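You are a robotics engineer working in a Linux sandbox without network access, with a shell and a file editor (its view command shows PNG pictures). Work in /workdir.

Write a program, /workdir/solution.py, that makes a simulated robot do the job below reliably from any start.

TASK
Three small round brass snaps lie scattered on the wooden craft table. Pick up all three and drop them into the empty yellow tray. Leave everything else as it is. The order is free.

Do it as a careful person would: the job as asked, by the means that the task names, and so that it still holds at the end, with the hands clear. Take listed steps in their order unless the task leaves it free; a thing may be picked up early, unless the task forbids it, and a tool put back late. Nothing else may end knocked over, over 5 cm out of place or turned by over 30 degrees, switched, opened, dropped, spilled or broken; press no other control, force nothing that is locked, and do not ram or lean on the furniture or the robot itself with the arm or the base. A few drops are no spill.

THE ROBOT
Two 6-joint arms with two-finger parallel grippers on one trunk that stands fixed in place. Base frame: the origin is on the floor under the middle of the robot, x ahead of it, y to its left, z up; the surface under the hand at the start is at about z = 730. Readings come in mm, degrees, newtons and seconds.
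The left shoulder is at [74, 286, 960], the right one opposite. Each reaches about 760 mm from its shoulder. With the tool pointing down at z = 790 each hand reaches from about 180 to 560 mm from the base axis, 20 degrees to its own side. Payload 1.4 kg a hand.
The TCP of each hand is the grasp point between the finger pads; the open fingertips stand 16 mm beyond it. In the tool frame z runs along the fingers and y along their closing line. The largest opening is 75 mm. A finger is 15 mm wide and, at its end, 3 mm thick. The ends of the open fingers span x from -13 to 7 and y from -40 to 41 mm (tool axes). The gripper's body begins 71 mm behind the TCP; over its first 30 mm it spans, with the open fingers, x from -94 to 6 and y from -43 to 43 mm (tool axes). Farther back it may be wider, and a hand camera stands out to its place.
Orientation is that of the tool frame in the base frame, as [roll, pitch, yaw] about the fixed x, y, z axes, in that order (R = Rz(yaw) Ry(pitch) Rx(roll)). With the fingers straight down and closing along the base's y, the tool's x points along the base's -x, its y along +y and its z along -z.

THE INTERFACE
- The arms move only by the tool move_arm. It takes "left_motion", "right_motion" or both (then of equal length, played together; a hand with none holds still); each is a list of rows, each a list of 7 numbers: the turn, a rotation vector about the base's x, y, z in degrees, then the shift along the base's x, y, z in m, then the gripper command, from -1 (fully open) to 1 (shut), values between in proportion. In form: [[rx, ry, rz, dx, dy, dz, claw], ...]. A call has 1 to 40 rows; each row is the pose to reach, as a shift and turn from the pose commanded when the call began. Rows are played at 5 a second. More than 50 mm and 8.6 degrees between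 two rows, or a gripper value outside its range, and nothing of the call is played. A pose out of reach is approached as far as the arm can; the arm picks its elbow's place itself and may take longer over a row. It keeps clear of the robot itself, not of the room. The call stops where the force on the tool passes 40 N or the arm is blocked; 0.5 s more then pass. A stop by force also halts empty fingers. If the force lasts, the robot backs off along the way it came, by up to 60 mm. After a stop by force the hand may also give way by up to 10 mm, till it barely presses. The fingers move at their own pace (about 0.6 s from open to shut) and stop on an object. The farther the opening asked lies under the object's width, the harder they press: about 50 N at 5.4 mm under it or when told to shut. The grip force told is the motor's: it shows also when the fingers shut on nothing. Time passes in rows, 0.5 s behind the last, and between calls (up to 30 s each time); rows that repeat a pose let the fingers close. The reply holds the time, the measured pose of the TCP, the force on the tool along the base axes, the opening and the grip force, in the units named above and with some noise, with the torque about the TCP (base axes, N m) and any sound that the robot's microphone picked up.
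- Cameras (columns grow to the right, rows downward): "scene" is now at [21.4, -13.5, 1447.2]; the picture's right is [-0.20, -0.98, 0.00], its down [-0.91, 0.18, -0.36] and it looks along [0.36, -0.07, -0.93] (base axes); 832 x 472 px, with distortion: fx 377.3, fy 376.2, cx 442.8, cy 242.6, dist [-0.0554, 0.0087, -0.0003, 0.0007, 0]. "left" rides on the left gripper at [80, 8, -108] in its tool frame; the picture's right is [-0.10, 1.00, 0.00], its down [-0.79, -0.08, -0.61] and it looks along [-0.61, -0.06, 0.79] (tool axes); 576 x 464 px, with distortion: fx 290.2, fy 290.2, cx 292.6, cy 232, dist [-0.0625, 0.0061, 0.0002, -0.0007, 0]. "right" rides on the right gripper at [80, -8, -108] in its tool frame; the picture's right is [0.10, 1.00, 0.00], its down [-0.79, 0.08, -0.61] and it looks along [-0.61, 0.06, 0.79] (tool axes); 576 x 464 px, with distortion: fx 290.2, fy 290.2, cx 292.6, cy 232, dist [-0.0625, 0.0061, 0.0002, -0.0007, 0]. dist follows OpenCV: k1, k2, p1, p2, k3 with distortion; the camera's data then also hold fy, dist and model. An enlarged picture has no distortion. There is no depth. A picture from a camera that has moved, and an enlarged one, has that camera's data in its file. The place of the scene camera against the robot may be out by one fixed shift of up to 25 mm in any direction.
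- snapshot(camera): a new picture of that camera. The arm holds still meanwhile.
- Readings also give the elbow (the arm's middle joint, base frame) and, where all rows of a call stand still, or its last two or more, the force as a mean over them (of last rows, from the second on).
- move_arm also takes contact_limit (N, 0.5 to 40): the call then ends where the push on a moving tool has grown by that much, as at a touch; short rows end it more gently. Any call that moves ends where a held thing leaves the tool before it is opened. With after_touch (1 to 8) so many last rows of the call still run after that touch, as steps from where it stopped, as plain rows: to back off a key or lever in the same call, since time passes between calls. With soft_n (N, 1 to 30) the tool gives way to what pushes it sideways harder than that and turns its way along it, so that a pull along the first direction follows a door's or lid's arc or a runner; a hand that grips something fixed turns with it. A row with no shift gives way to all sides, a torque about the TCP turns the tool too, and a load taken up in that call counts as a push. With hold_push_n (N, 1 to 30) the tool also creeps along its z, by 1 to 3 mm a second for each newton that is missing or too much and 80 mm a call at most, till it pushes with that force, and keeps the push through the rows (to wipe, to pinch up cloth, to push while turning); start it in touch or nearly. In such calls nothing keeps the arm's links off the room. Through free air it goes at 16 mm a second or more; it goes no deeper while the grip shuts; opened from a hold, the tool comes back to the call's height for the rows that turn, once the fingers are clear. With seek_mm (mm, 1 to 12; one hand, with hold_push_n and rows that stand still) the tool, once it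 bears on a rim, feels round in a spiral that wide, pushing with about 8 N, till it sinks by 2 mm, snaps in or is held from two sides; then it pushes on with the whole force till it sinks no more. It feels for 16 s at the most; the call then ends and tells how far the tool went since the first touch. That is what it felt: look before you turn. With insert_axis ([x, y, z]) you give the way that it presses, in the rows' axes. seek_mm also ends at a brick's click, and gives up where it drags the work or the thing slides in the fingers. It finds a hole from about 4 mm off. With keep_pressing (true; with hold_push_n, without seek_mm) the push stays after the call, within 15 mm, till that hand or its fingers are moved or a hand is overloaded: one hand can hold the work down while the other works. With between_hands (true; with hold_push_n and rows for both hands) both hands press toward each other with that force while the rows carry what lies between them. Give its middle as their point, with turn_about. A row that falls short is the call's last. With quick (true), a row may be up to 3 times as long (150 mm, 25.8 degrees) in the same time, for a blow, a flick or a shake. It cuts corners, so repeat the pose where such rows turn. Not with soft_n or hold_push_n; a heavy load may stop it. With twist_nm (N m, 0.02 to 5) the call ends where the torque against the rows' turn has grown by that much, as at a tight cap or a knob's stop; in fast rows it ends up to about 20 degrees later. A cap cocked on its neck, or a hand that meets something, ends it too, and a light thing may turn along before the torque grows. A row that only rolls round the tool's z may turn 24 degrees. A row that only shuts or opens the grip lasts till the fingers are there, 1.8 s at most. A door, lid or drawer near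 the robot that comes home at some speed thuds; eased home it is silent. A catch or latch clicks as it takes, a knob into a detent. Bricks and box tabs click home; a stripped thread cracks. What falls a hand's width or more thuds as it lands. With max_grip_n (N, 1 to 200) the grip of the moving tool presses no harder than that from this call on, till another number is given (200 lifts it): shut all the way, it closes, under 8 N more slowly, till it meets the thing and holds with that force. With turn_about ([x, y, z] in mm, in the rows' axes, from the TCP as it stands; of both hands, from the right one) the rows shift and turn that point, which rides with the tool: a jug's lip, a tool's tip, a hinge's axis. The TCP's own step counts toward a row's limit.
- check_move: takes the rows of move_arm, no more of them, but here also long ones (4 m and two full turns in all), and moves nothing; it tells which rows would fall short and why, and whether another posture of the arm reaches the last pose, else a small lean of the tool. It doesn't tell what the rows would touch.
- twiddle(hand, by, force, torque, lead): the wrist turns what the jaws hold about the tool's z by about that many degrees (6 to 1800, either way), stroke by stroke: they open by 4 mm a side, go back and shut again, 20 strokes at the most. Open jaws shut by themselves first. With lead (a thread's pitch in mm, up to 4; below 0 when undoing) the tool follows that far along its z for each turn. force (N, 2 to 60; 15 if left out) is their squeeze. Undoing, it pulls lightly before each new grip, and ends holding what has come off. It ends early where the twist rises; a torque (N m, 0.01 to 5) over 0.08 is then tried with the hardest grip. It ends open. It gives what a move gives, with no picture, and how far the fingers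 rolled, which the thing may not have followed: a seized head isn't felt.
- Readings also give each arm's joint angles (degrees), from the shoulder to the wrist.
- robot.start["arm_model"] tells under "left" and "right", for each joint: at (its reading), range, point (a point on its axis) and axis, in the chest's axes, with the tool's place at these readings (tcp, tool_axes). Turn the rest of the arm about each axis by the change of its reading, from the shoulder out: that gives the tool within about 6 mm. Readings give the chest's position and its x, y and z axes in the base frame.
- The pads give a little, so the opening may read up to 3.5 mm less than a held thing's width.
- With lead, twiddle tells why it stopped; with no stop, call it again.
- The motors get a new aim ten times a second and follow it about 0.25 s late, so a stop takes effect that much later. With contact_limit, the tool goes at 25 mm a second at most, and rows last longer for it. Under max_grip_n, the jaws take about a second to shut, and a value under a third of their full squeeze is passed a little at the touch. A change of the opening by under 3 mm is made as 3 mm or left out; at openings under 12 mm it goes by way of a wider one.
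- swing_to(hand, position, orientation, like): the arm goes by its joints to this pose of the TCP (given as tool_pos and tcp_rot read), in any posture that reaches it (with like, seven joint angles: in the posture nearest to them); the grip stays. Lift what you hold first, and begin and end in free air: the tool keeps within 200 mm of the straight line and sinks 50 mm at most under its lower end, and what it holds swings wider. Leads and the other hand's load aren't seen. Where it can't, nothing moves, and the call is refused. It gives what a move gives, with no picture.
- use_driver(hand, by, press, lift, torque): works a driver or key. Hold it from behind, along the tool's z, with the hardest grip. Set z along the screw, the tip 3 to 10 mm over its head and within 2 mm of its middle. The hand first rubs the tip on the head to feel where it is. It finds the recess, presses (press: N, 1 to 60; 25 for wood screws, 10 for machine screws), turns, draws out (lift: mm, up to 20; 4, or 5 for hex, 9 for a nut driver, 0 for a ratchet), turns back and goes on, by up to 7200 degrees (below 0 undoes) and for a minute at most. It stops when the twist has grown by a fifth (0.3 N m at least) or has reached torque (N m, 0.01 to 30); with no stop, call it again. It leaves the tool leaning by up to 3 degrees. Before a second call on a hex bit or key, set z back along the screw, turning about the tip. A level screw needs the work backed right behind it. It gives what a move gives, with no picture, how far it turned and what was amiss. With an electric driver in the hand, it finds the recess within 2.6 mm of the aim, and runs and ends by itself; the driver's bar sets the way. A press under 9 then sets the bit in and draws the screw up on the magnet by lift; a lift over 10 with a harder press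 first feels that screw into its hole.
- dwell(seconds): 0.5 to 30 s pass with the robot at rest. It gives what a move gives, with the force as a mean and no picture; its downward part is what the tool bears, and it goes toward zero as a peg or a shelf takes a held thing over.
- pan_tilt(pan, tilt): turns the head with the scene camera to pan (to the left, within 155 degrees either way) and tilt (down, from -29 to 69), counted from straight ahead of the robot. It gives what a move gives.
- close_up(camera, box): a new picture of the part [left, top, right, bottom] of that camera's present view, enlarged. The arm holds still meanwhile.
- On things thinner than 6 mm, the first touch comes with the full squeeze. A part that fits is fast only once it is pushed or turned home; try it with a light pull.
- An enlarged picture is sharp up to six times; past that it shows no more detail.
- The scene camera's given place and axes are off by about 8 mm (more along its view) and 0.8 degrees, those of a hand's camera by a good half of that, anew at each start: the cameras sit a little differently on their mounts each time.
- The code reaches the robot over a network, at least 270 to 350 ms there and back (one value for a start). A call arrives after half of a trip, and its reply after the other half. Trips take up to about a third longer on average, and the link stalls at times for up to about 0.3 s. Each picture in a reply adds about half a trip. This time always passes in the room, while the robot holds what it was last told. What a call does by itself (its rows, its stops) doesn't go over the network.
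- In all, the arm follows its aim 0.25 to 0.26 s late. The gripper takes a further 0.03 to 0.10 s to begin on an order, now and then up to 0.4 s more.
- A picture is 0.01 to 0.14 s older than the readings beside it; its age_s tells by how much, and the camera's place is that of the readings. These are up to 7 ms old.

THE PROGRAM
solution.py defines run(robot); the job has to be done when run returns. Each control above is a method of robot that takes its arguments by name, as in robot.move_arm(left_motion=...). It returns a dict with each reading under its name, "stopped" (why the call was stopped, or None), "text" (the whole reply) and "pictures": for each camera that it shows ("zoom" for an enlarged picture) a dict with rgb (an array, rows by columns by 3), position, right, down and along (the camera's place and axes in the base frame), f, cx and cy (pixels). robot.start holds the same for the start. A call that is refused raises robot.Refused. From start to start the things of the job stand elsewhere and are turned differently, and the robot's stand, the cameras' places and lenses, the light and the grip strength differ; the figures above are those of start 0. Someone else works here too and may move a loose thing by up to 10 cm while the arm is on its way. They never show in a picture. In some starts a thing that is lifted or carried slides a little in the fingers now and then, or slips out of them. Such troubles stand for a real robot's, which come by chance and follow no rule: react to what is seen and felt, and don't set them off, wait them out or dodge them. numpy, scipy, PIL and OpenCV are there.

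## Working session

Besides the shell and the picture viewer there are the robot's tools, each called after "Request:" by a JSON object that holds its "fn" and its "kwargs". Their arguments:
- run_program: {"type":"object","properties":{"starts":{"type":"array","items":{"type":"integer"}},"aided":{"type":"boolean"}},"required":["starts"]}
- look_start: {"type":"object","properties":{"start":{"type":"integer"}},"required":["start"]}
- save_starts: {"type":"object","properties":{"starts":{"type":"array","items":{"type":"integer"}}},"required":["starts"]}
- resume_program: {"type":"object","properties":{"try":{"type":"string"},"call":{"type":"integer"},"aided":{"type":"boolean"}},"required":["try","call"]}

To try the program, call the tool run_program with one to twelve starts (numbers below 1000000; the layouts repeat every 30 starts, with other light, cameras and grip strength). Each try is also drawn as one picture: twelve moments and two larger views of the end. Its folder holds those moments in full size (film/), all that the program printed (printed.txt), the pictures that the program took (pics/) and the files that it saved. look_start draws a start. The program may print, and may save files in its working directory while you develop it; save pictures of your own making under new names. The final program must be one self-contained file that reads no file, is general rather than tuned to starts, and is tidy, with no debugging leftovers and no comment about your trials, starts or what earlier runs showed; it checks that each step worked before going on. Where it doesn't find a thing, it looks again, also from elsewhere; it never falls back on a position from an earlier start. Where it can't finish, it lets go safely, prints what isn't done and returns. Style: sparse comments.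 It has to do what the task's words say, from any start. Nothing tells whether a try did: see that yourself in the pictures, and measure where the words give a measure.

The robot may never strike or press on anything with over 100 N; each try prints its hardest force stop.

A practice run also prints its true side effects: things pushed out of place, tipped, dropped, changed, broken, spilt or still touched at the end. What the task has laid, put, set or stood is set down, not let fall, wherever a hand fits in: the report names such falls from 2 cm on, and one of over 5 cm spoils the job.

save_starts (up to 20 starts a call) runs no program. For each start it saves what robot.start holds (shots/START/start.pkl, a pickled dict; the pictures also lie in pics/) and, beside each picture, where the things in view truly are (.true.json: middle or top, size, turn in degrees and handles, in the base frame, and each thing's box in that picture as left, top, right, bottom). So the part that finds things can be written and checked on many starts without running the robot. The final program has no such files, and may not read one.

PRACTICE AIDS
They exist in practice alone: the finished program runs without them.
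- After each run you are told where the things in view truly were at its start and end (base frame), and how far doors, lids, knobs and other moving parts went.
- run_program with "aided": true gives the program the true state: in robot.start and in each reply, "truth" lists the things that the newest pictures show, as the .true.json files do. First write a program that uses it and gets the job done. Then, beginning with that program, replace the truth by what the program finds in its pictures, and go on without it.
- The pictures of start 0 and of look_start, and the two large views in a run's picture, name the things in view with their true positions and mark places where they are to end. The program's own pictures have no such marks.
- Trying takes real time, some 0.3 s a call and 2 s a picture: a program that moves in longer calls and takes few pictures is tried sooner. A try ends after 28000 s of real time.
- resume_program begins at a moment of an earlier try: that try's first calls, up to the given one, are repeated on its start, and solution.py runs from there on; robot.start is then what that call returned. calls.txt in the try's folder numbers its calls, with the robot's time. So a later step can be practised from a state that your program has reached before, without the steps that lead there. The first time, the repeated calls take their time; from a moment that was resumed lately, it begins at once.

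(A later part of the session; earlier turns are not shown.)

View /tmp/a.png

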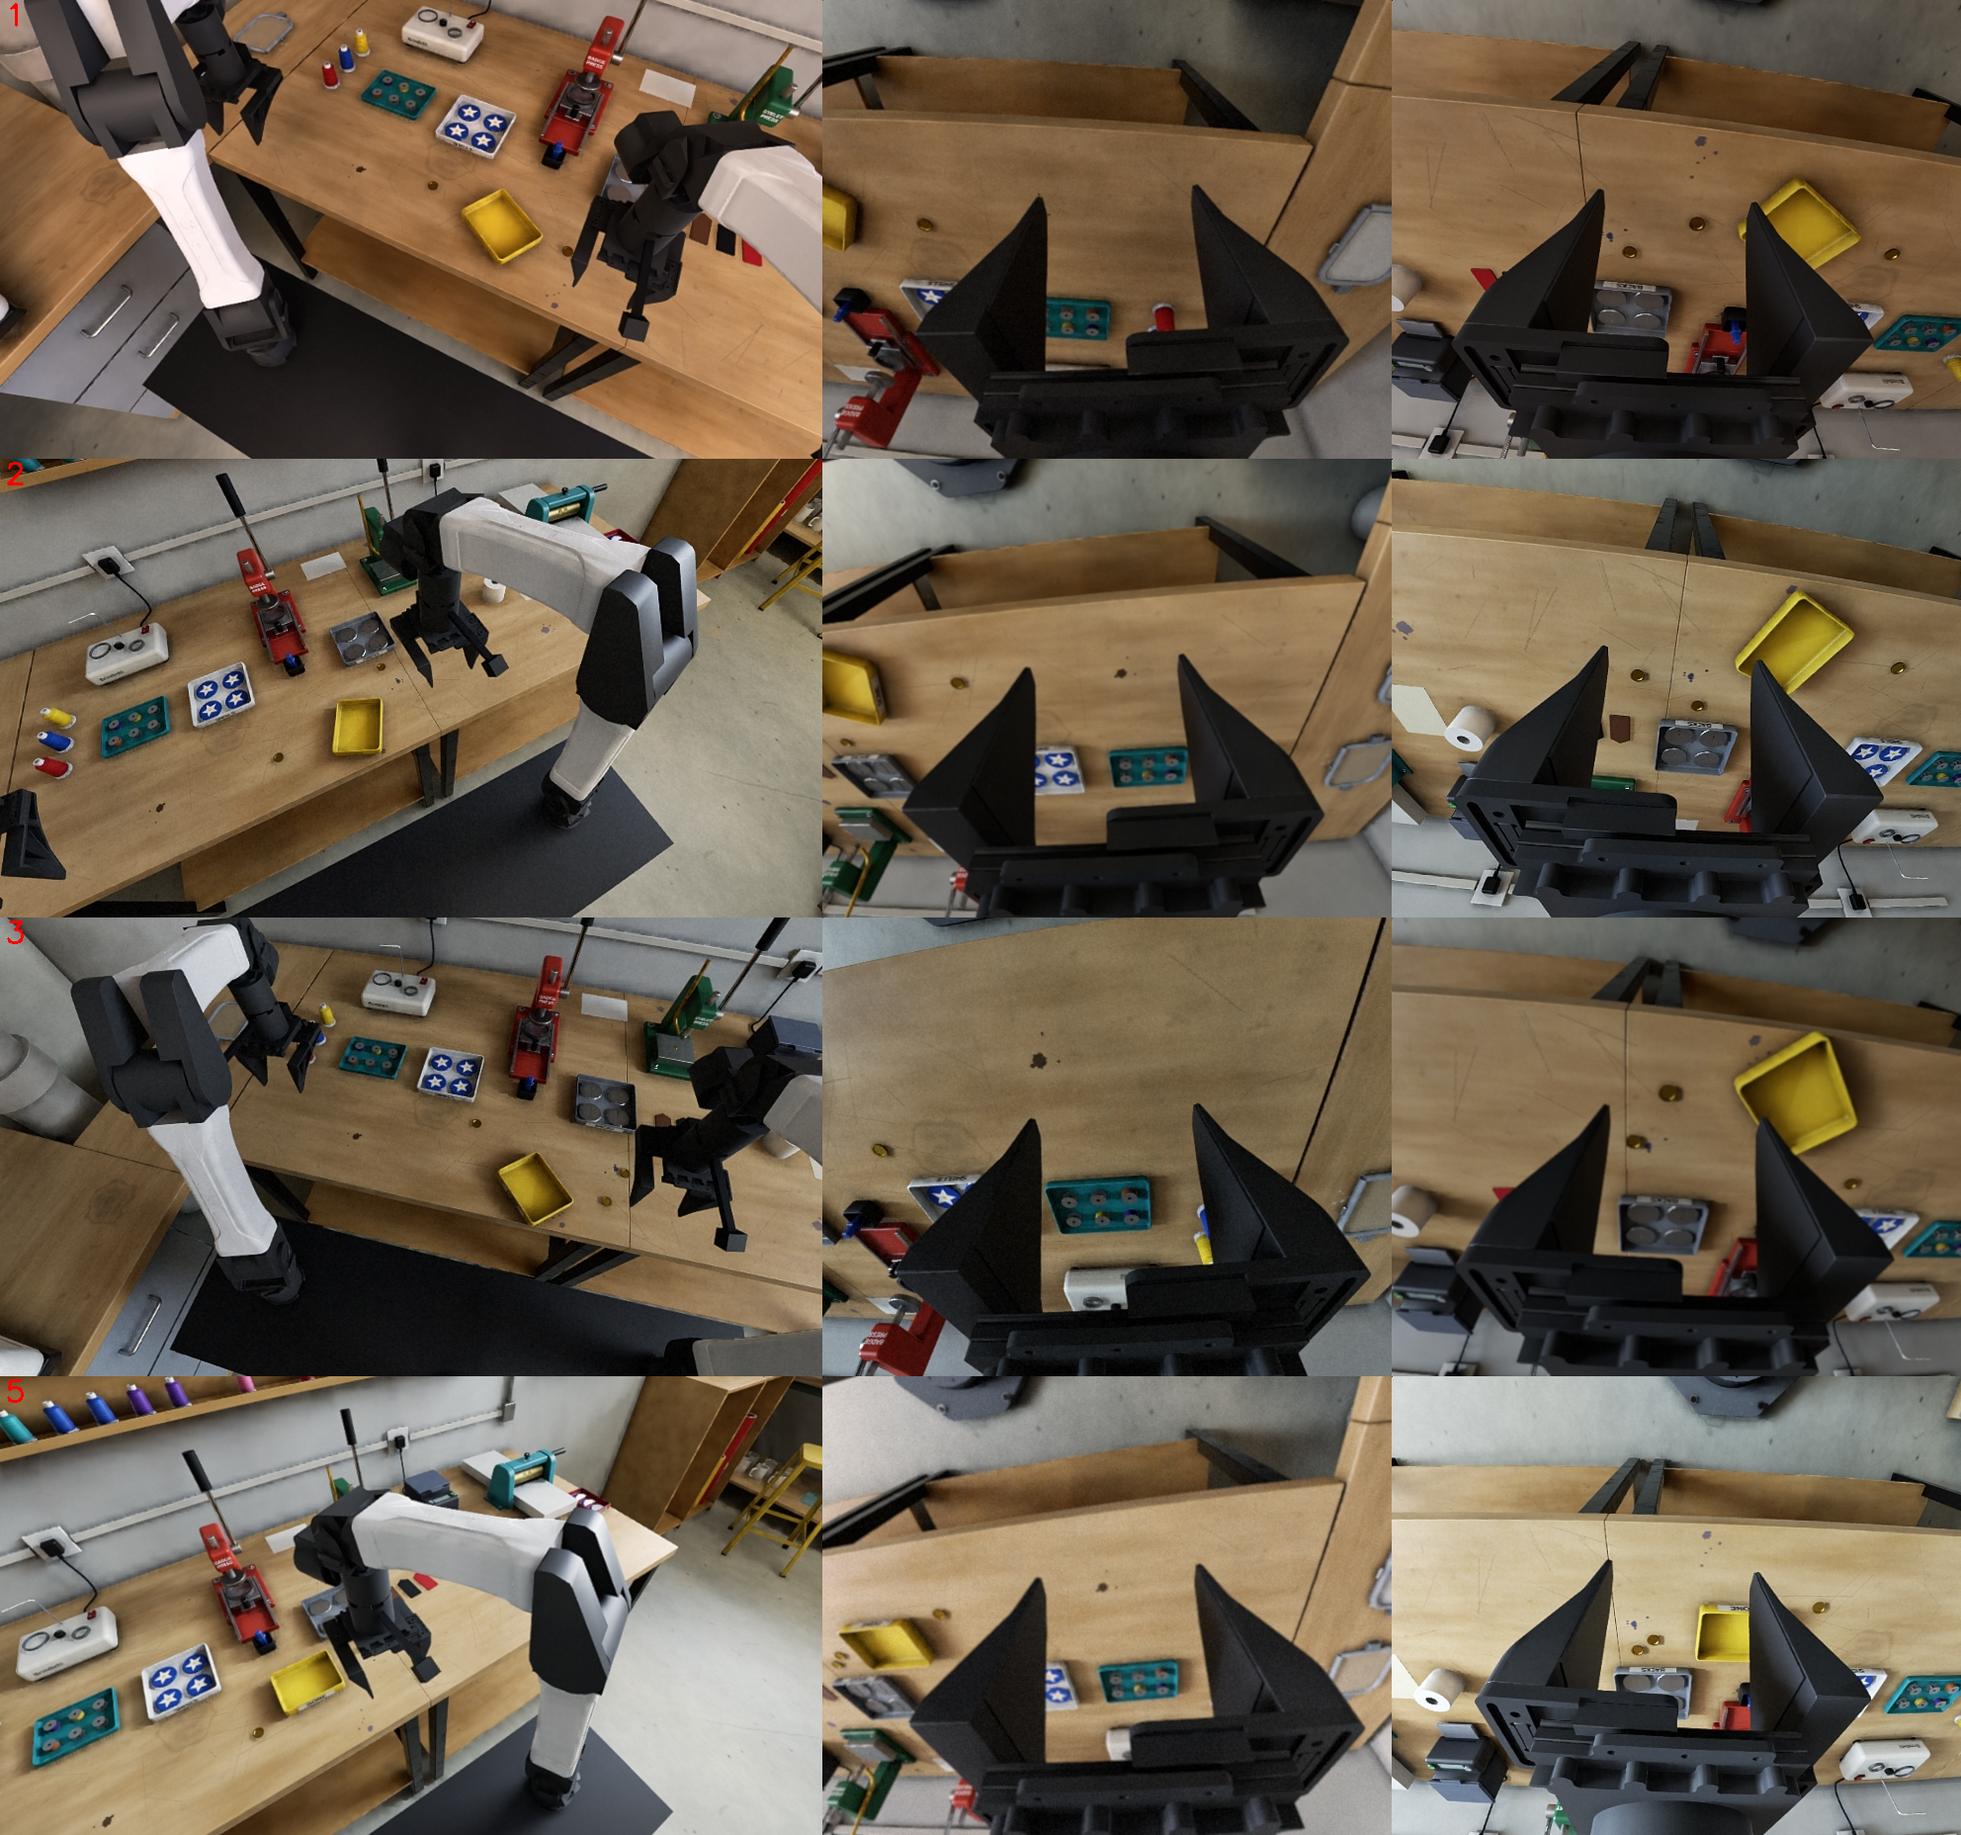

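View /tmp/b.png

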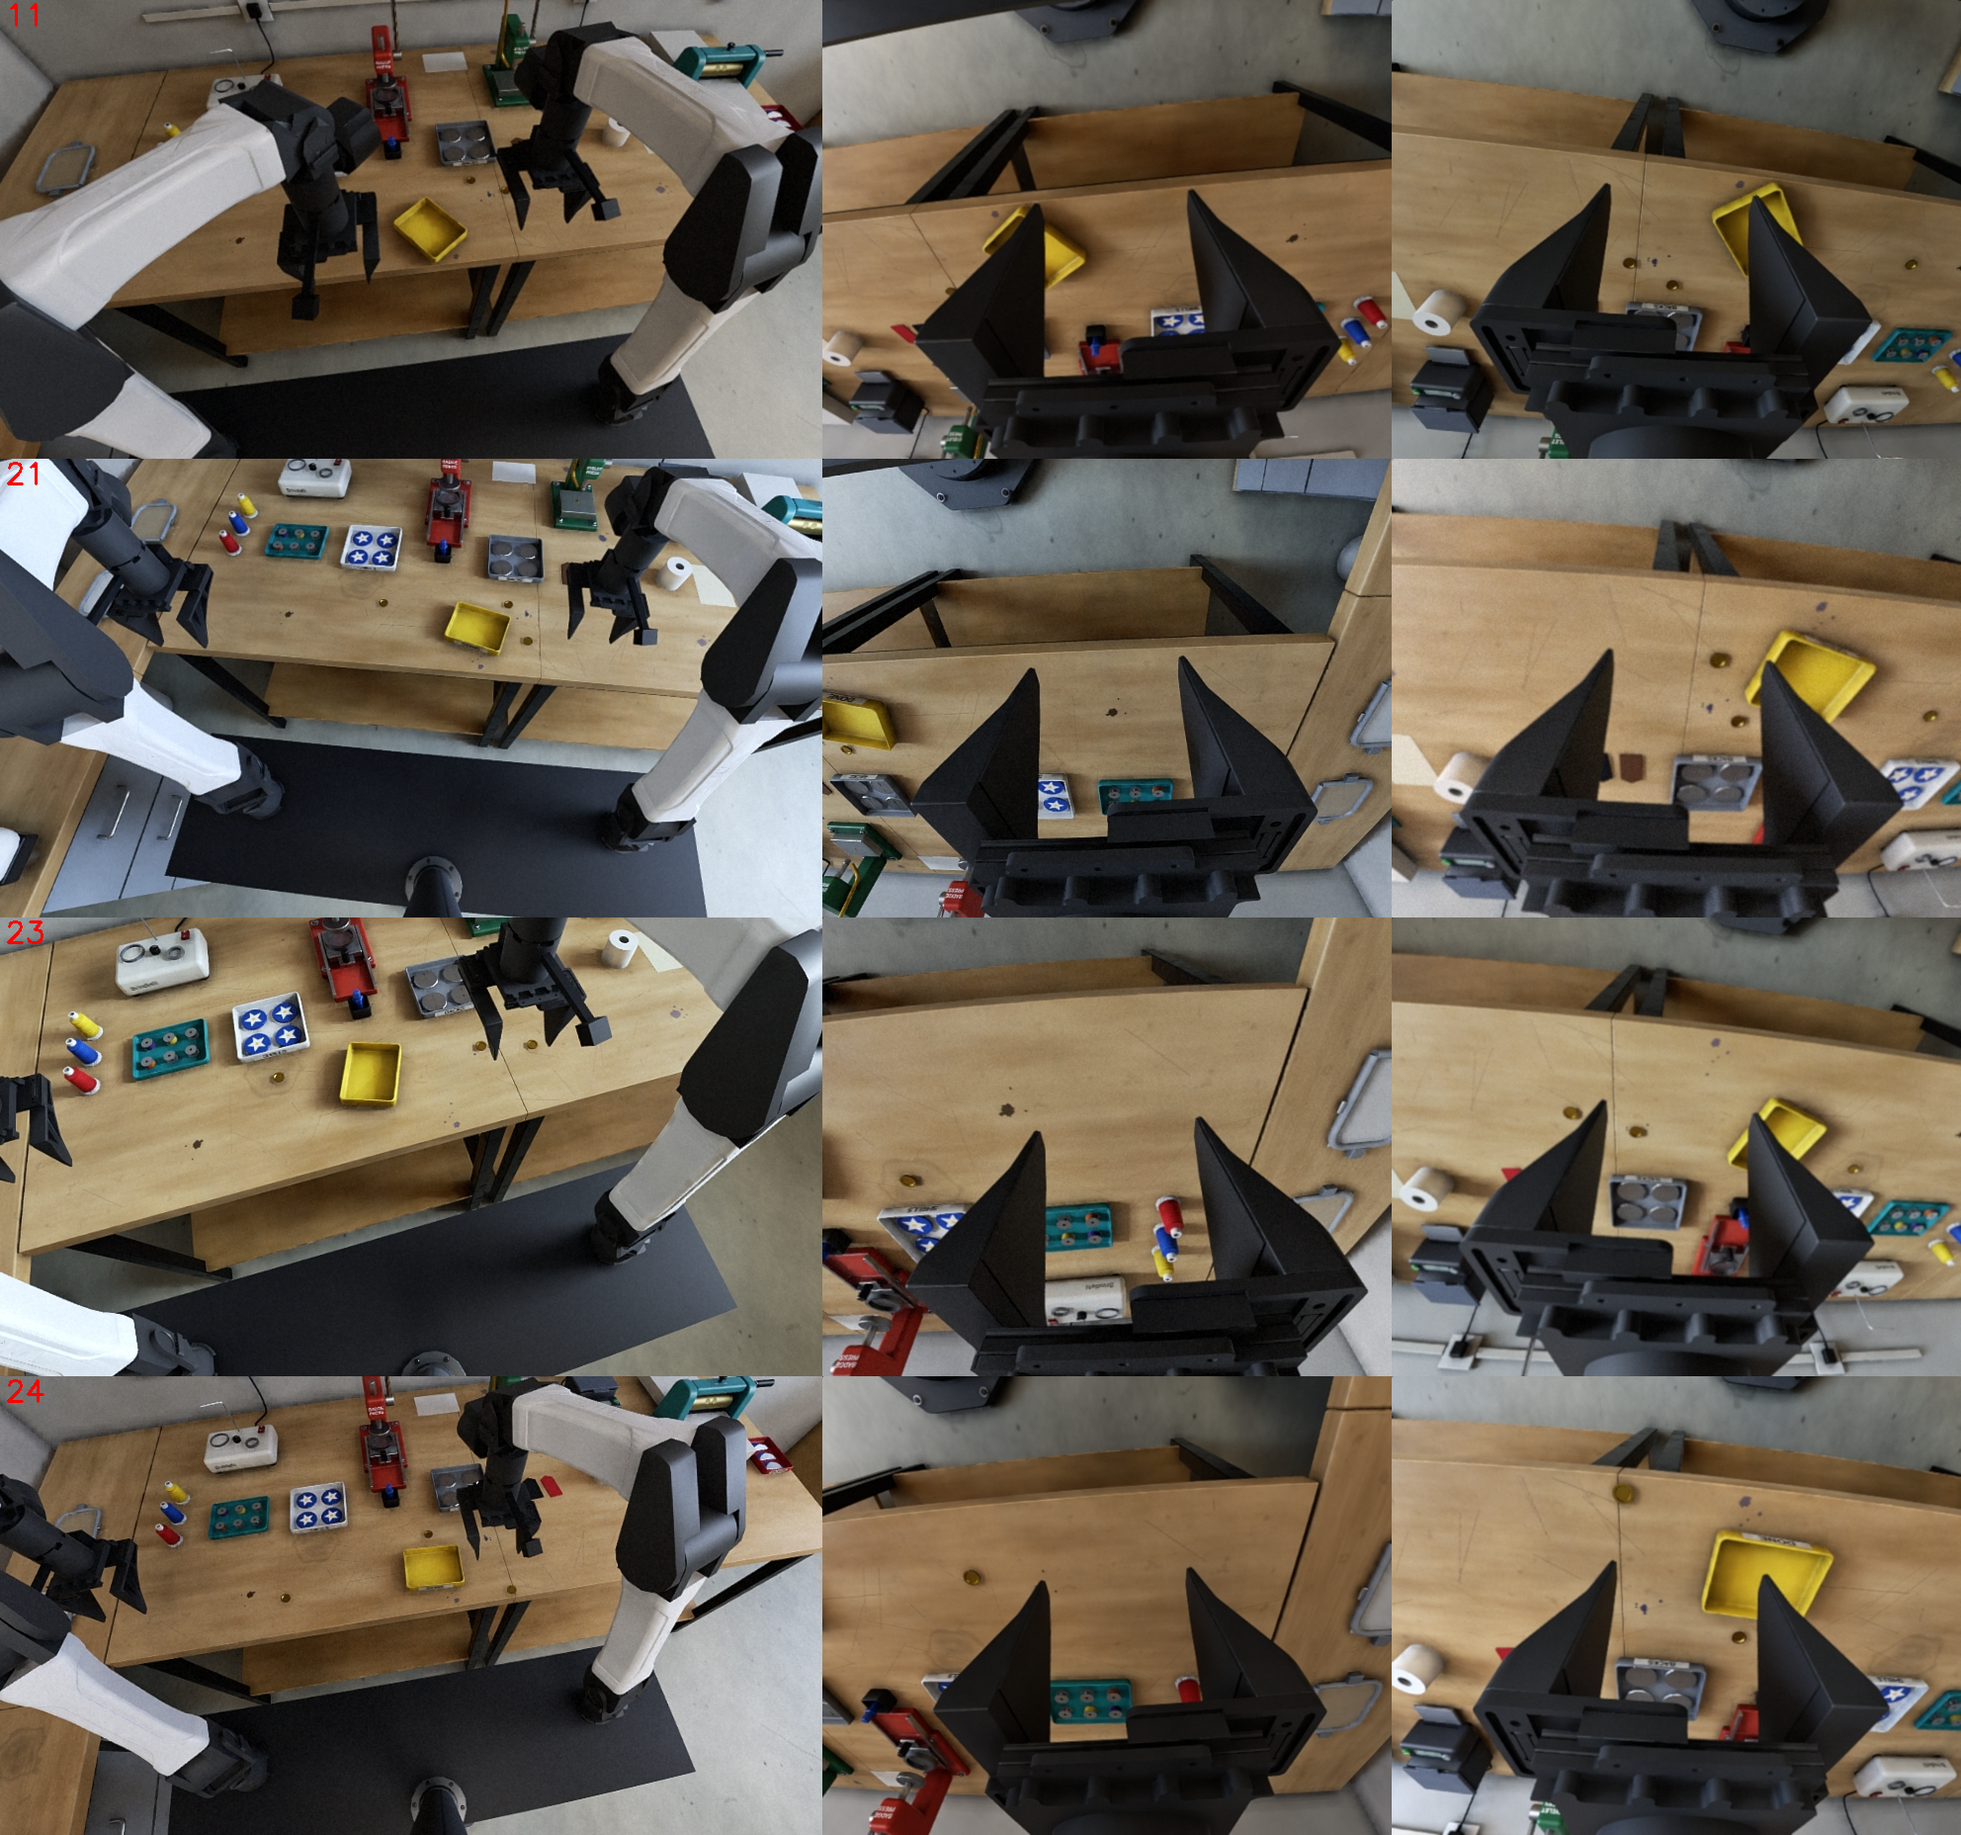

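```bash
cd /workdir; cat > err.py <<'E'
import json,pickle,numpy as np,cv2
np.set_printoptions(precision=1,suppress=True,linewidth=200)
def proj(p,X):
    R=np.array([p['right'],p['down'],p['along']]); c=(np.array(X,float)-p['position'])@R.T
    K=np.array([[p['f'],0,p['cx']],[0,p.get('fy',p['f']),p['cy']],[0,0,1]])
    return cv2.projectPoints(c.reshape(-1,1,3),np.zeros(3),np.zeros(3),K,np.array(p.get('dist',np.zeros(5)),float))[0].reshape(-1,2)
for i in range(0,12):
    s=pickle.load(open(f'shots/{i}/start.pkl','rb'))
    for c in('scene','left','right'):
        T=json.load(open(f'shots/{i}/pics/000_{c}.true.json'))['things']
        out=[]
        for t in T:
            if t['name']=='brass snap' and 'box' in t:
                b=t['box'];out.append(np.array([(b[0]+b[2])/2,(b[1]+b[3])/2])-proj(s['pictures'][c],t['centre'])[0])
        p=s['pictures'][c]
        print(i,c,p['f'],p['cx'],p['cy'],p['position'],out)
E
python3 err.py
cat > solution.py <<'E'
import numpy as np, pickle
from scipy.spatial.transform import Rotation as Rot
LOG=[]
def run(robot):
    def call(name,**k):
        r=getattr(robot,name)(**k); LOG.append((name,k,r))
        print('>>',name,{a:(b if 'motion' not in a else (len(b),np.round(b[-1],4).tolist())) for a,b in k.items()},list(r.get('pictures',{})))
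        print(r['text'] if len(LOG)<8 else {a:r.get(a) for a in('time_s','stopped','right_tool_pos','right_tcp_rot','right_contact_force','right_opening','right_finger_force')})
        return r
    s=robot.start
    print([k for k in dir(robot) if not k.startswith('_')])
    snaps=[np.array(t['centre']) for t in s['truth'] if t['name']=='brass snap'] if isinstance(s['truth'],list) else None
    print(s['truth'])
    cmd=np.array(s['right_tool_pos'])
    def go(p,claw,n=None,hold=2,**k):
        nonlocal cmd
        d=np.array(p,float)-cmd; n=n or max(1,int(np.ceil(np.linalg.norm(d)/30)))
        rows=[[0,0,0,*(d*(i+1)/n/1000),claw] for i in range(n)]; rows+= [rows[-1]]*hold
        cmd=np.array(p,float)
        return call('move_arm',right_motion=rows,**k)
    call('pan_tilt',pan=0,tilt=60)
    call('snapshot',camera='scene')
    call('close_up',camera='scene',box=[300,150,600,320])
    go([443,-193,830],-1)
    call('snapshot',camera='right')
    call('close_up',camera='right',box=[190,100,390,260])
    for c in(0,1,-0.1):
        go([443,-193,830],c,hold=4)
        call('close_up',camera='right',box=[190,100,390,260])
    for z in (800,780,770):
        go([443,-193,z],-0.1)
        call('snapshot',camera='right')
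        call('close_up',camera='right',box=[230,130,350,250])
    for z in range(766,730,-4):
        go([443,-193,z],-0.1)
    call('close_up',camera='right',box=[230,130,350,250])
    call('close_up',camera='scene',box=[480,200,620,320])
    go(cmd,1,hold=4)
    call('close_up',camera='right',box=[230,130,350,250])
    go([443,-193,800],1)
    call('close_up',camera='right',box=[230,130,350,250])
    pickle.dump(LOG,open('log.pkl','wb'))
E
```

```text
0 scene 377.3 442.8 242.6 [  21.4  -13.5 1447.2] [array([3.6, 0.9]), array([3.1, 1.1])]
0 left 290.2 292.6 232.0 [ 184.7   70.4 1101.4] [array([27.7,  1.1]), array([ 31.5, -13.8]), array([ 41.6, -17.9])]
0 right 290.2 292.6 232.0 [ 281.9 -309.  1053.5] [array([0.7, 2.1]), array([-2.4, 14.1])]
1 scene 403.8 442.8 242.6 [  25.8   36.9 1455.7] [array([-13. ,   4.3]), array([-13.6,   5.9])]
1 left 290.2 292.6 232.0 [ 230.8  549.6 1056.1] [array([-17.9, -31.3])]
1 right 290.2 292.6 232.0 [ 239.1 -106.6 1053.9] [array([-0.3, -0.9]), array([-1.3, -9.9]), array([-0.3, -7. ])]
2 scene 336.6 442.8 242.6 [  31.9  -39.4 1461.5] [array([-3.5,  3.9]), array([-3.5,  1. ])]
2 left 290.2 292.6 232.0 [ 204.8  436.3 1108.5] [array([ 1., -4.]), array([ 3.8, -5.5])]
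2 right 290.2 292.6 232.0 [ 245.9 -230.4 1108.2] [array([-0.7, -4.1]), array([ -2., -11.]), array([ -1. , -12.4])]
3 scene 358.8 442.8 242.6 [  31.2   19.  1454.7] [array([5.6, 9.3]), array([6.2, 9.2]), array([5.9, 9.1])]
3 left 290.2 292.6 232.0 [ 304.8  432.4 1053.7] [array([ 8.9, -1.1])]
3 right 290.2 292.6 232.0 [ 219.7 -264.  1053.3] [array([-3.5, -3.8]), array([-1.3, -4.8]), array([-2. , -4.8])]
4 scene 412.0 442.8 242.6 [  15.   -31.8 1447.1] [array([-3.4,  2.1]), array([-2.3,  1.5])]
4 left 290.2 292.6 232.0 [ 204.7  437.  1106.2] [array([17.5, 11.9]), array([29.1, 13.5])]
4 right 290.2 292.6 232.0 [ 217.6 -160.4 1123.9] [array([-11.2,  14.2]), array([-5.7, 11.3]), array([-6. ,  8.6])]
5 scene 364.5 442.8 242.6 [  35.5  -55.8 1473.7] [array([-7.5,  3.6])]
5 left 290.2 292.6 232.0 [ 209.2  431.2 1117.5] [array([12. ,  1.4]), array([18.6,  3.3]), array([19.1,  2.9])]
5 right 290.2 292.6 232.0 [ 213.1 -166.9 1107.3] [array([9.3, 1. ]), array([11.7, 10.1]), array([12.6, 10.6])]
6 scene 345.6 442.8 242.6 [  22.3    7.7 1447.1] [array([-2.6,  0.6]), array([-2.2,  1.6])]
6 left 290.2 292.6 232.0 [ 234.4  122.5 1053.8] [array([ -0.1, -10.1]), array([ 4.3, -0.8]), array([-0.8,  0.9])]
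6 right 290.2 292.6 232.0 [ 209.  -175.9 1121.9] [array([1.7, 9. ]), array([4.3, 2.7]), array([4. , 6.2])]
7 scene 383.8 442.8 242.6 [  32.7   21.7 1456.5] [array([1.7, 6.6]), array([ 5.7, 10. ]), array([ 7.2, 10.6])]
7 left 290.2 292.6 232.0 [ 188.5   54.6 1095.9] [array([-18.1,  10.5]), array([-17.5,   6.9]), array([-19.2,   6.4])]
7 right 290.2 292.6 232.0 [ 202.5 -185.5 1126.3] [array([-7.2,  2.9]), array([  3.3, -18. ]), array([  2.6, -23. ])]
8 scene 390.4 442.8 242.6 [  39.1   20.1 1461.6] [array([-0.8, -0.5]), array([-7.4, -3.5]), array([-7.5, -5.2])]
8 left 290.2 292.6 232.0 [ 204.   438.6 1101.1] [array([ -2.7, -10.7])]
8 right 290.2 292.6 232.0 [ 258.9 -210.2 1053.5] [array([ 1. , 11.8]), array([0. , 5.6]), array([1.4, 3.5])]
9 scene 360.2 442.8 242.6 [  22.5    5.7 1447.1] [array([-1.3, -4.7]), array([-3.3, -5.2]), array([-1.3, -5.4])]
9 left 290.2 292.6 232.0 [ 201.7  439.6 1074.6] []
9 right 290.2 292.6 232.0 [ 246.3 -231.1 1076.6] [array([-17.3,  22.7]), array([-4.5, -3.5]), array([-2. ,  2.7])]
10 scene 407.0 442.8 242.6 [  20.1  -19.4 1447.1] [array([2.4, 1.9]), array([-4.1,  4.6]), array([-4.2,  2.3])]
10 left 290.2 292.6 232.0 [ 193.5    7.5 1054.7] [array([-9. , -1.1]), array([-16.1,  -0.9]), array([-23.7,  -2.4])]
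10 right 290.2 292.6 232.0 [ 201.6 -285.  1087.9] [array([-6.7, -1.6]), array([ 0.7, -8.3]), array([ 3.2, -4.7])]
11 scene 374.3 442.8 242.6 [  39.7  -11.9 1460.7] [array([-5.3, -3. ]), array([-6.7, -3.1])]
11 left 290.2 292.6 232.0 [ 179.4   93.1 1111.3] [array([-3.7,  4.3])]
11 right 290.2 292.6 232.0 [ 242.9 -235.2 1107.1] [array([-17.9,  21.9]), array([-9.2, 16.4]), array([-7.8, 14.4])]
```

Request:
{"fn": "run_program", "kwargs": {"starts": [0], "aided": true}}

```text
start 0: the program ran to its end; ended at 43 s after 36 calls; force stops 0; side effects: button is still touched; picture: runs/003_start0/film.png
truly, at the start (base frame, mm): brass snap middle [492.0, 209.0, 732.0], turned 62.0 degrees; badge tray middle [466.0, -8.0, 742.0], turned 64.0 degrees; brass snap middle [443.0, -193.0, 732.0], turned -138.0 degrees; brass snap middle [367.0, -366.0, 732.0], turned -154.0 degrees; pin back middle [626.0, -284.0, 736.0], turned 0.0 degrees; pin back middle [625.0, -215.0, 736.0], turned 0.0 degrees; leather tag middle [631.0, -400.0, 731.0], turned 0.0 degrees; pin back tray middle [660.0, -250.0, 740.0], turned -90.0 degrees; leather tag middle [631.0, -455.0, 731.0], turned 4.0 degrees; pin back middle [695.0, -286.0, 736.0], turned 0.0 degrees; leather tag middle [631.0, -510.0, 731.0], turned 8.0 degrees; pin back middle [696.0, -216.0, 736.0], turned 0.0 degrees; plotter pen middle [650.0, -50.0, 763.0], turned 0.0 degrees; pen cup middle [650.0, -50.0, 745.0], turned 0.0 degrees
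truly, at the end (base frame, mm): brass snap middle [492.0, 209.0, 732.0], turned 62.0 degrees; badge tray middle [466.0, -8.0, 742.0], turned 64.0 degrees; brass snap middle [439.0, -199.0, 781.0], turned -138.0 degrees; brass snap middle [367.0, -366.0, 732.0], turned -154.0 degrees; pin back middle [625.0, -215.0, 736.0], turned 0.0 degrees; pin back middle [626.0, -284.0, 736.0], turned 0.0 degrees; pin back tray middle [660.0, -250.0, 740.0], turned -90.0 degrees; plotter pen middle [650.0, -50.0, 763.0], turned 0.0 degrees; pin back middle [696.0, -216.0, 736.0], turned 0.0 degrees; pen cup middle [650.0, -50.0, 745.0], turned 0.0 degrees; leather tag middle [631.0, -400.0, 731.0], turned 0.0 degrees; leather tag middle [631.0, -455.0, 731.0], turned 4.0 degrees; leather tag middle [631.0, -510.0, 731.0], turned 8.0 degrees; badge shell middle [626.0, 116.0, 736.0], turned 0.0 degrees; badge shell middle [695.0, 114.0, 736.0], turned 0.0 degrees; shell tray middle [660.0, 150.0, 740.0], turned -90.0 degrees
 [446.3, -192.7, 751.6], 'right_tcp_rot': [179.4, 1.2, -179.5], 'right_contact_force': [0.1, 0.5, 2.1], 'right_opening': 41.6, 'right_finger_force': 0.0}
>> move_arm {'right_motion': (3, [0.0, 0.0, 0.0, 0.0, 0.0, -0.004, -0.1])} []
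{'time_s': 33.2, 'stopped': None, 'right_tool_pos': [445.9, -193.0, 747.0], 'right_tcp_rot': [179.4, 1.0, -179.5], 'right_contact_force': [-1.2, -0.2, 1.9], 'right_opening': 41.6, 'right_finger_force': 0.0}
>> move_arm {'right_motion': (3, [0.0, 0.0, 0.0, 0.0, 0.0, -0.004, -0.1])} []
{'time_s': 34.7, 'stopped': None, 'right_tool_pos': [446.2, -192.4, 745.1], 'right_tcp_rot': [179.4, 1.1, -179.4], 'right_contact_force': [-0.7, -0.1, 3.2], 'right_opening': 41.6, 'right_finger_force': 0.0}
>> move_arm {'right_motion': (3, [0.0, 0.0, 0.0, 0.0, 0.0, -0.004, -0.1])} []
{'time_s': 36.1, 'stopped': None, 'right_tool_pos': [446.4, -192.5, 744.8], 'right_tcp_rot': [179.4, 1.2, -179.5], 'right_contact_force': [-0.1, 0.1, 4.0], 'right_opening': 41.6, 'right_finger_force': 0.0}
>> close_up {'camera': 'right', 'box': [230, 130, 350, 250]} ['zoom']
{'time_s': None, 'stopped': None, 'right_tool_pos': None, 'right_tcp_rot': None, 'right_contact_force': None, 'right_opening': None, 'right_finger_force': None}
>> close_up {'camera': 'scene', 'box': [480, 200, 620, 320]} ['zoom']
{'time_s': None, 'stopped': None, 'right_tool_pos': None, 'right_tcp_rot': None, 'right_contact_force': None, 'right_opening': None, 'right_finger_force': None}
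>> move_arm {'right_motion': (5, [0.0, 0.0, 0.0, 0.0, 0.0, 0.0, 1.0])} []
{'time_s': 39.4, 'stopped': None, 'right_tool_pos': [446.1, -194.7, 744.4], 'right_tcp_rot': [-179.8, 0.9, -179.4], 'right_contact_force': [-5.0, -1.6, 4.0], 'right_opening': 22.6, 'right_finger_force': 50.1}
>> close_up {'camera': 'right', 'box': [230, 130, 350, 250]} ['zoom']
{'time_s': None, 'stopped': None, 'right_tool_pos': None, 'right_tcp_rot': None, 'right_contact_force': None, 'right_opening': None, 'right_finger_force': None}
>> move_arm {'right_motion': (5, [0.0, 0.0, 0.0, 0.0, 0.0, 0.066, 1.0])} []
{'time_s': 41.9, 'stopped': None, 'right_tool_pos': [441.4, -195.5, 794.4], 'right_tcp_rot': [-179.7, -0.5, -179.4], 'right_contact_force': [6.8, 0.5, -2.5], 'right_opening': 22.6, 'right_finger_force': 50.2}
>> close_up {'camera': 'right', 'box': [230, 130, 350, 250]} ['zoom']
{'time_s': None, 'stopped': None, 'right_tool_pos': None, 'right_tcp_rot': None, 'right_contact_force': None, 'right_opening': None, 'right_finger_force': None}
```

```bash
cd /workdir; ls runs/003_start0 runs/003_start0/pics; sed -n 1,1p runs/003_start0/printed.txt; sed -n '3,200p' runs/003_start0/printed.txt | cut -c1-260 | grep -v '^left_\|^chest\|^head' | sed "s/'right_//g" | head -110
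```

```text
runs/003_start0:
calls.txt
film
film.png
log.pkl
pics
printed.txt
solution.py

runs/003_start0/pics:
000_left.json
000_left.png
000_right.json
000_right.png
000_scene.json
000_scene.png
002_scene.json
002_scene.png
003_zoom.json
003_zoom.png
005_right.json
005_right.png
006_zoom.json
006_zoom.png
009_zoom.json
009_zoom.png
011_zoom.json
011_zoom.png
014_zoom.json
014_zoom.png
016_right.json
016_right.png
017_zoom.json
017_zoom.png
019_right.json
019_right.png
021_zoom.json
021_zoom.png
023_right.json
023_right.png
024_zoom.json
024_zoom.png
036_zoom.json
036_zoom.png
037_zoom.json
037_zoom.png
040_zoom.json
040_zoom.png
042_zoom.json
042_zoom.png
['Refused', 'start']
>> pan_tilt {'pan': 0, 'tilt': 60} []
time_s: 1.4
right_tool_pos: [362.5, -299.8, 946.5]
right_tcp_rot: [179.6, 0.3, -179.6]
right_contact_force: [-0.1, -0.7, 0.4]
right_torque: [0.02, 0.03, -0.03]
right_opening: 74.9
right_finger_force: 0.1
right_joint angles: [-0.1, 16.4, 0.0, 93.3, 70.0, 89.6, -0.5]
right_elbow: [155.0, -300.1, 1213.1]
>> snapshot {'camera': 'scene'} ['scene']
taken
>> close_up {'camera': 'scene', 'box': [300, 150, 600, 320]} ['zoom']
2.74 times; it has an f, cx and cy of its own
>> move_arm {motion': (8, [0.0, 0.0, 0.0, 0.0806, 0.107, -0.1165, -1.0])} []
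time_s: 5.0
right_tool_pos: [441.0, -194.3, 833.3]
right_tcp_rot: [179.4, 0.3, -179.5]
right_contact_force: [-5.3, -2.5, 0.0]
right_mean force: [-6.16, -2.06, -0.06]
right_torque: [0.05, -0.01, 0.02]
right_opening: 74.9
right_finger_force: 0.1
right_joint angles: [13.8, 42.2, 0.0, 80.4, 56.9, 89.5, 13.4]
right_elbow: [251.9, -252.9, 1155.0]
right joints allow a turn about the tool's z of: [100.0, -130.0]
>> snapshot {'camera': 'right'} ['right']
taken
>> close_up {'camera': 'right', 'box': [190, 100, 390, 260]} ['zoom']
2.82 times; it has an f, cx and cy of its own
>> move_arm {motion': (5, [0.0, 0.0, 0.0, 0.0, 0.0, 0.0, 0.0])} []
time_s: 8.4
right_tool_pos: [442.2, -194.3, 833.4]
right_tcp_rot: [179.6, 0.5, -179.5]
right_contact_force: [-5.2, -2.8, 1.2]
right_mean force: [-5.25, -1.84, 0.14]
right_torque: [0.02, 0.0, 0.03]
right_opening: 38.0
right_finger_force: 0.1
right_joint angles: [13.9, 42.3, 0.0, 80.2, 56.9, 89.7, 13.4]
right_elbow: [251.9, -252.9, 1155.0]
right joints allow a turn about the tool's z of: [100.0, -130.0]
>> close_up {'camera': 'right', 'box': [190, 100, 390, 260]} ['zoom']
{'time_s': None, 'stopped': None, tool_pos': None, tcp_rot': None, contact_force': None, opening': None, finger_force': None}
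>> move_arm {motion': (5, [0.0, 0.0, 0.0, 0.0, 0.0, 0.0, 1.0])} []
{'time_s': 11.3, 'stopped': None, tool_pos': [442.7, -194.2, 831.9], tcp_rot': [179.6, 0.3, -179.5], contact_force': [-3.4, -1.8, 1.0], opening': 0.0, finger_force': 38.7}
>> close_up {'camera': 'right', 'box': [190, 100, 390, 260]} ['zoom']
{'time_s': None, 'stopped': None, tool_pos': None, tcp_rot': None, contact_force': None, opening': None, finger_force': None}
>> move_arm {motion': (5, [0.0, 0.0, 0.0, 0.0, 0.0, 0.0, -0.1])} []
{'time_s': 14.1, 'stopped': None, tool_pos': [443.9, -193.8, 831.7], tcp_rot': [179.5, 0.6, -179.5], contact_force': [1.3, 1.2, 0.4], opening': 41.6, finger_force': 0.1}
>> close_up {'camera': 'right', 'box': [190, 100, 390, 260]} ['zoom']
{'time_s': None, 'stopped': None, tool_pos': None, tcp_rot': None, contact_force': None, opening': None, finger_force': None}
>> move_arm {motion': (3, [0.0, 0.0, 0.0, 0.0, 0.0, -0.03, -0.1])} []
{'time_s': 16.1, 'stopped': None, tool_pos': [445.7, -193.0, 805.8], tcp_rot': [179.3, 1.3, -179.5], contact_force': [-1.0, -0.6, 1.7], opening': 41.6, finger_force': 0.1}
>> snapshot {'camera': 'right'} ['right']
{'time_s': None, 'stopped': None, tool_pos': None, tcp_rot': None, contact_force': None, opening': None, finger_force': None}
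>> close_up {'camera': 'right', 'box': [230, 130, 350, 250]} ['zoom']
{'time_s': None, 'stopped': None, tool_pos': None, tcp_rot': None, contact_force': None, opening': None, finger_force': None}
>> move_arm {motion': (3, [0.0, 0.0, 0.0, 0.0, 0.0, -0.02, -0.1])} []
{'time_s': 18.8, 'stopped': None, tool_pos': [445.2, -193.0, 784.8], tcp_rot': [179.4, 1.1, -179.5], contact_force': [-0.7, -0.9, 0.9], opening': 41.6, finger_force': 0.1}
>> snapshot {'camera': 'right'} ['right']
{'time_s': None, 'stopped': None, tool_pos': None, tcp_rot': None, contact_force': None, opening': None, finger_force': None}
>> close_up {'camera': 'right', 'box': [230, 130, 350, 250]} ['zoom']
{'time_s': None, 'stopped': None, tool_pos': None, tcp_rot': None, contact_force': None, opening': None, finger_force': None}
>> move_arm {motion': (3, [0.0, 0.0, 0.0, 0.0, 0.0, -0.01, -0.1])} []
{'time_s': 21.4, 'stopped': None, tool_pos': [446.1, -192.8, 776.0], tcp_rot': [179.4, 1.2, -179.5], contact_force': [-0.2, -0.6, 1.0], opening': 41.6, finger_force': 0.1}
>> snapshot {'camera': 'right'} ['right']
{'time_s': None, 'stopped': None, tool_pos': None, tcp_rot': None, contact_force': None, opening': None, finger_force': None}
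>> close_up {'camera': 'right', 'box': [230, 130, 350, 250]} ['zoom']
{'time_s': None, 'stopped': None, tool_pos': None, tcp_rot': None, contact_force': None, opening': None, finger_force': None}
>> move_arm {motion': (3, [0.0, 0.0, 0.0, 0.0, 0.0, -0.004, -0.1])} []
{'time_s': 24.1, 'stopped': None, tool_pos': [446.2, -192.6, 771.7], tcp_rot': [179.4, 1.2, -179.5], contact_force': [-0.3, 0.5, 1.6], opening': 41.6, finger_force': 0.0}
>> move_arm {motion': (3, [0.0, 0.0, 0.0, 0.0, 0.0, -0.004, -0.1])} []
{'time_s': 25.6, 'stopped': None, tool_pos': [446.4, -192.6, 767.5], tcp_rot': [179.4, 1.2, -179.4], contact_force': [0.5, -0.7, 1.8], opening': 41.6, finger_force': 0.1}
>> move_arm {motion': (3, [0.0, 0.0, 0.0, 0.0, 0.0, -0.004, -0.1])} []
{'time_s': 27.1, 'stopped': None, tool_pos': [446.5, -192.6, 764.0], tcp_rot': [179.3, 1.3, -179.4], contact_force': [0.5, -0.1, 1.7], opening': 41.6, finger_force': 0.1}
>> move_arm {motion': (3, [0.0, 0.0, 0.0, 0.0, 0.0, -0.004, -0.1])} []
{'time_s': 28.6, 'stopped': None, tool_pos': [446.4, -192.6, 760.0], tcp_rot': [179.4, 1.2, -179.4], contact_force': [-0.2, -1.1, 2.3], opening': 41.6, finger_force': 0.0}
>> move_arm {motion': (3, [0.0, 0.0, 0.0, 0.0, 0.0, -0.004, -0.1])} []
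{'time_s': 30.1, 'stopped': None, tool_pos': [446.6, -192.5, 755.8], tcp_rot': [179.4, 1.2, -179.4], contact_force': [0.2, 0.0, 1.8], opening': 41.6, finger_force': 0.1}
>> move_arm {motion': (3, [0.0, 0.0, 0.0, 0.0, 0.0, -0.004, -0.1])} []
{'time_s': 31.6, 'stopped': None, tool_pos': [446.3, -192.7, 751.6], tcp_rot': [179.4, 1.2, -179.5], contact_force': [0.1, 0.5, 2.1], opening': 41.6, finger_force': 0.0}
>> move_arm {motion': (3, [0.0, 0.0, 0.0, 0.0, 0.0, -0.004, -0.1])} []
{'time_s': 33.2, 'stopped': None, tool_pos': [445.9, -193.0, 747.0], tcp_rot': [179.4, 1.0, -179.5], contact_force': [-1.2, -0.2, 1.9], opening': 41.6, finger_force': 0.0}
>> move_arm {motion': (3, [0.0, 0.0, 0.0, 0.0, 0.0, -0.004, -0.1])} []
{'time_s': 34.7, 'stopped': None, tool_pos': [446.2, -192.4, 745.1], tcp_rot': [179.4, 1.1, -179.4], contact_force': [-0.7, -0.1, 3.2], opening': 41.6, finger_force': 0.0}
>> move_arm {motion': (3, [0.0, 0.0, 0.0, 0.0, 0.0, -0.004, -0.1])} []
{'time_s': 36.1, 'stopped': None, tool_pos': [446.4, -192.5, 744.8], tcp_rot': [179.4, 1.2, -179.5], contact_force': [-0.1, 0.1, 4.0], opening': 41.6, finger_force': 0.0}
>> close_up {'camera': 'right', 'box': [230, 130, 350, 250]} ['zoom']
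{'time_s': None, 'stopped': None, tool_pos': None, tcp_rot': None, contact_force': None, opening': None, finger_force': None}
>> close_up {'camera': 'scene', 'box': [480, 200, 620, 320]} ['zoom']
{'time_s': None, 'stopped': None, tool_pos': None, tcp_rot': None, contact_force': None, opening': None, finger_force': None}
>> move_arm {motion': (5, [0.0, 0.0, 0.0, 0.0, 0.0, 0.0, 1.0])} []
{'time_s': 39.4, 'stopped': None, tool_pos': [446.1, -194.7, 744.4], tcp_rot': [-179.8, 0.9, -179.4], contact_force': [-5.0, -1.6, 4.0], opening': 22.6, finger_force': 50.1}
>> close_up {'camera': 'right', 'box': [230, 130, 350, 250]} ['zoom']
{'time_s': None, 'stopped': None, tool_pos': None, tcp_rot': None, contact_force': None, opening': None, finger_force': None}
>> move_arm {motion': (5, [0.0, 0.0, 0.0, 0.0, 0.0, 0.066, 1.0])} []
{'time_s': 41.9, 'stopped': None, tool_pos': [441.4, -195.5, 794.4], tcp_rot': [-179.7, -0.5, -179.4], contact_force': [6.8, 0.5, -2.5], opening': 22.6, finger_force': 50.2}
>> close_up {'camera': 'right', 'box': [230, 130, 350, 250]} ['zoom']
{'time_s': None, 'stopped': None, tool_pos': None, tcp_rot': None, contact_force': None, opening': None, finger_force': None}
```

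View /workdir/runs/003_start0/film.png

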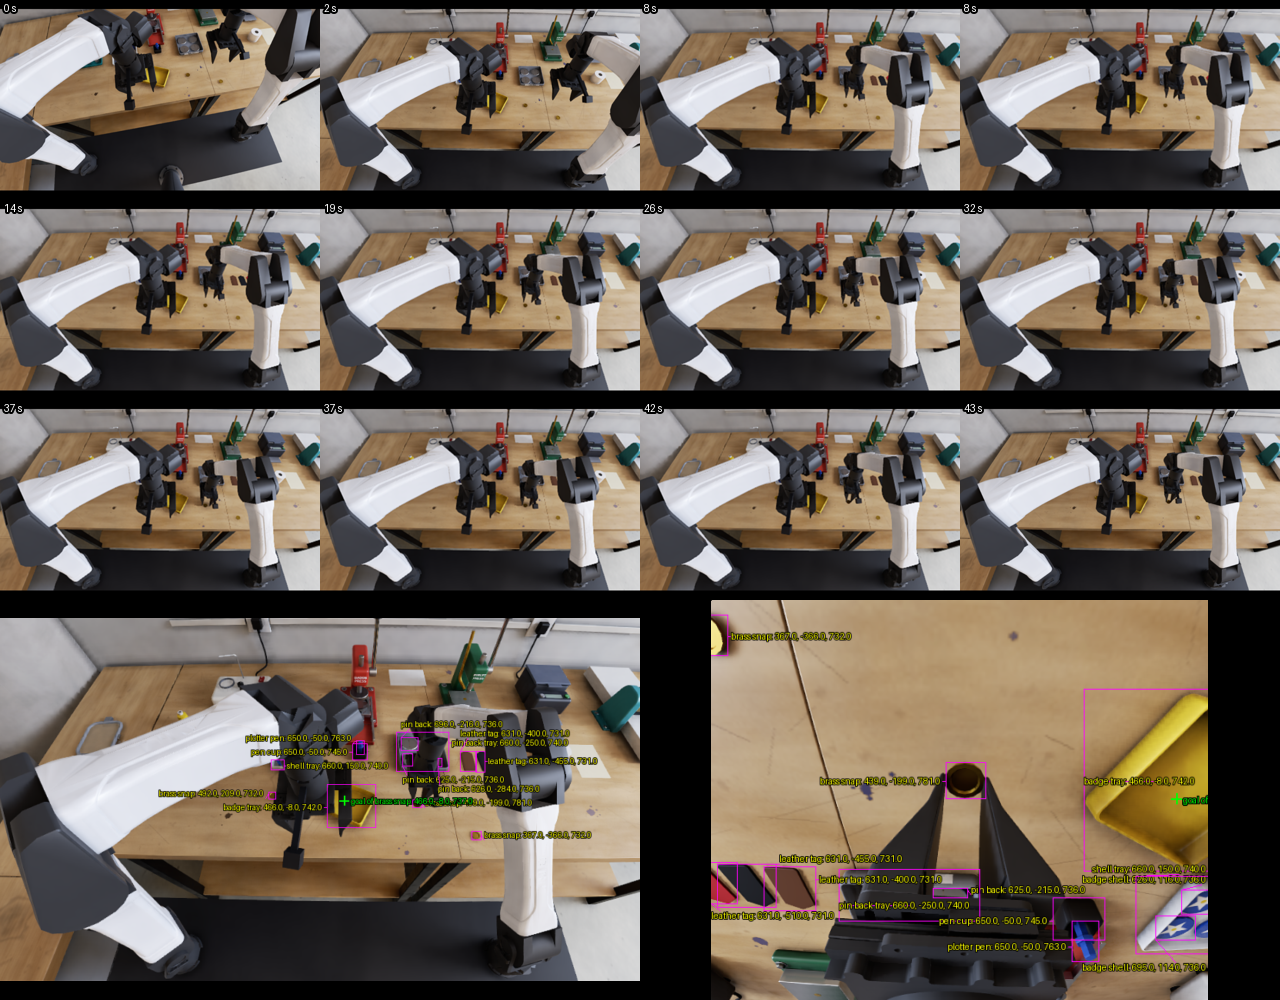

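```bash
cd /workdir; cat > mont.py <<'E'
import cv2,sys,numpy as np
def mont(files,out,w=480,cols=4):
    ims=[]
    for f in files:
        im=cv2.imread(f) if isinstance(f,str) else f
        s=w/max(im.shape[:2]); im=cv2.resize(im,None,fx=s,fy=s,interpolation=cv2.INTER_AREA if s<1 else cv2.INTER_CUBIC)
        t=np.zeros((w,w,3),np.uint8); t[:im.shape[0],:im.shape[1]]=im[:w,:w]
        if isinstance(f,str): cv2.putText(t,f.split('/')[-1],(3,14),0,.5,(0,255,0),1)
        ims.append(t)
    while len(ims)%cols: ims.append(ims[0]*0)
    cv2.imwrite(out,np.vstack([np.hstack(ims[i:i+cols]) for i in range(0,len(ims),cols)]))
if __name__=='__main__': mont(sys.argv[4:],sys.argv[1],int(sys.argv[2]),int(sys.argv[3]))
E
python3 mont.py /tmp/a.png 440 4 runs/003_start0/pics/*zoom.png; cat runs/003_start0/pics/024_zoom.json; file runs/003_start0/pics/*zoom.png | cut -c1-80; cat runs/003_start0/calls.txt | head -8
```

```text
{"position": [363.4, -202.8, 881.4], "right": [-0.1078, 0.9941, 0.0098], "down": [0.774, 0.0777, 0.6285], "along": [0.624, 0.0753, -0.7778], "f": 1103.7, "cx": 297.7, "cy": 392.1, "age_s": 0.046}1 1.4 s pan_tilt
2 1.8 s snapshot
3 2.3 s close_up
4 5.0 s move_arm
5 5.3 s snapshot
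6 5.9 s close_up
7 8.4 s move_arm
8 8.8 s close_upbash: file: command not found
```

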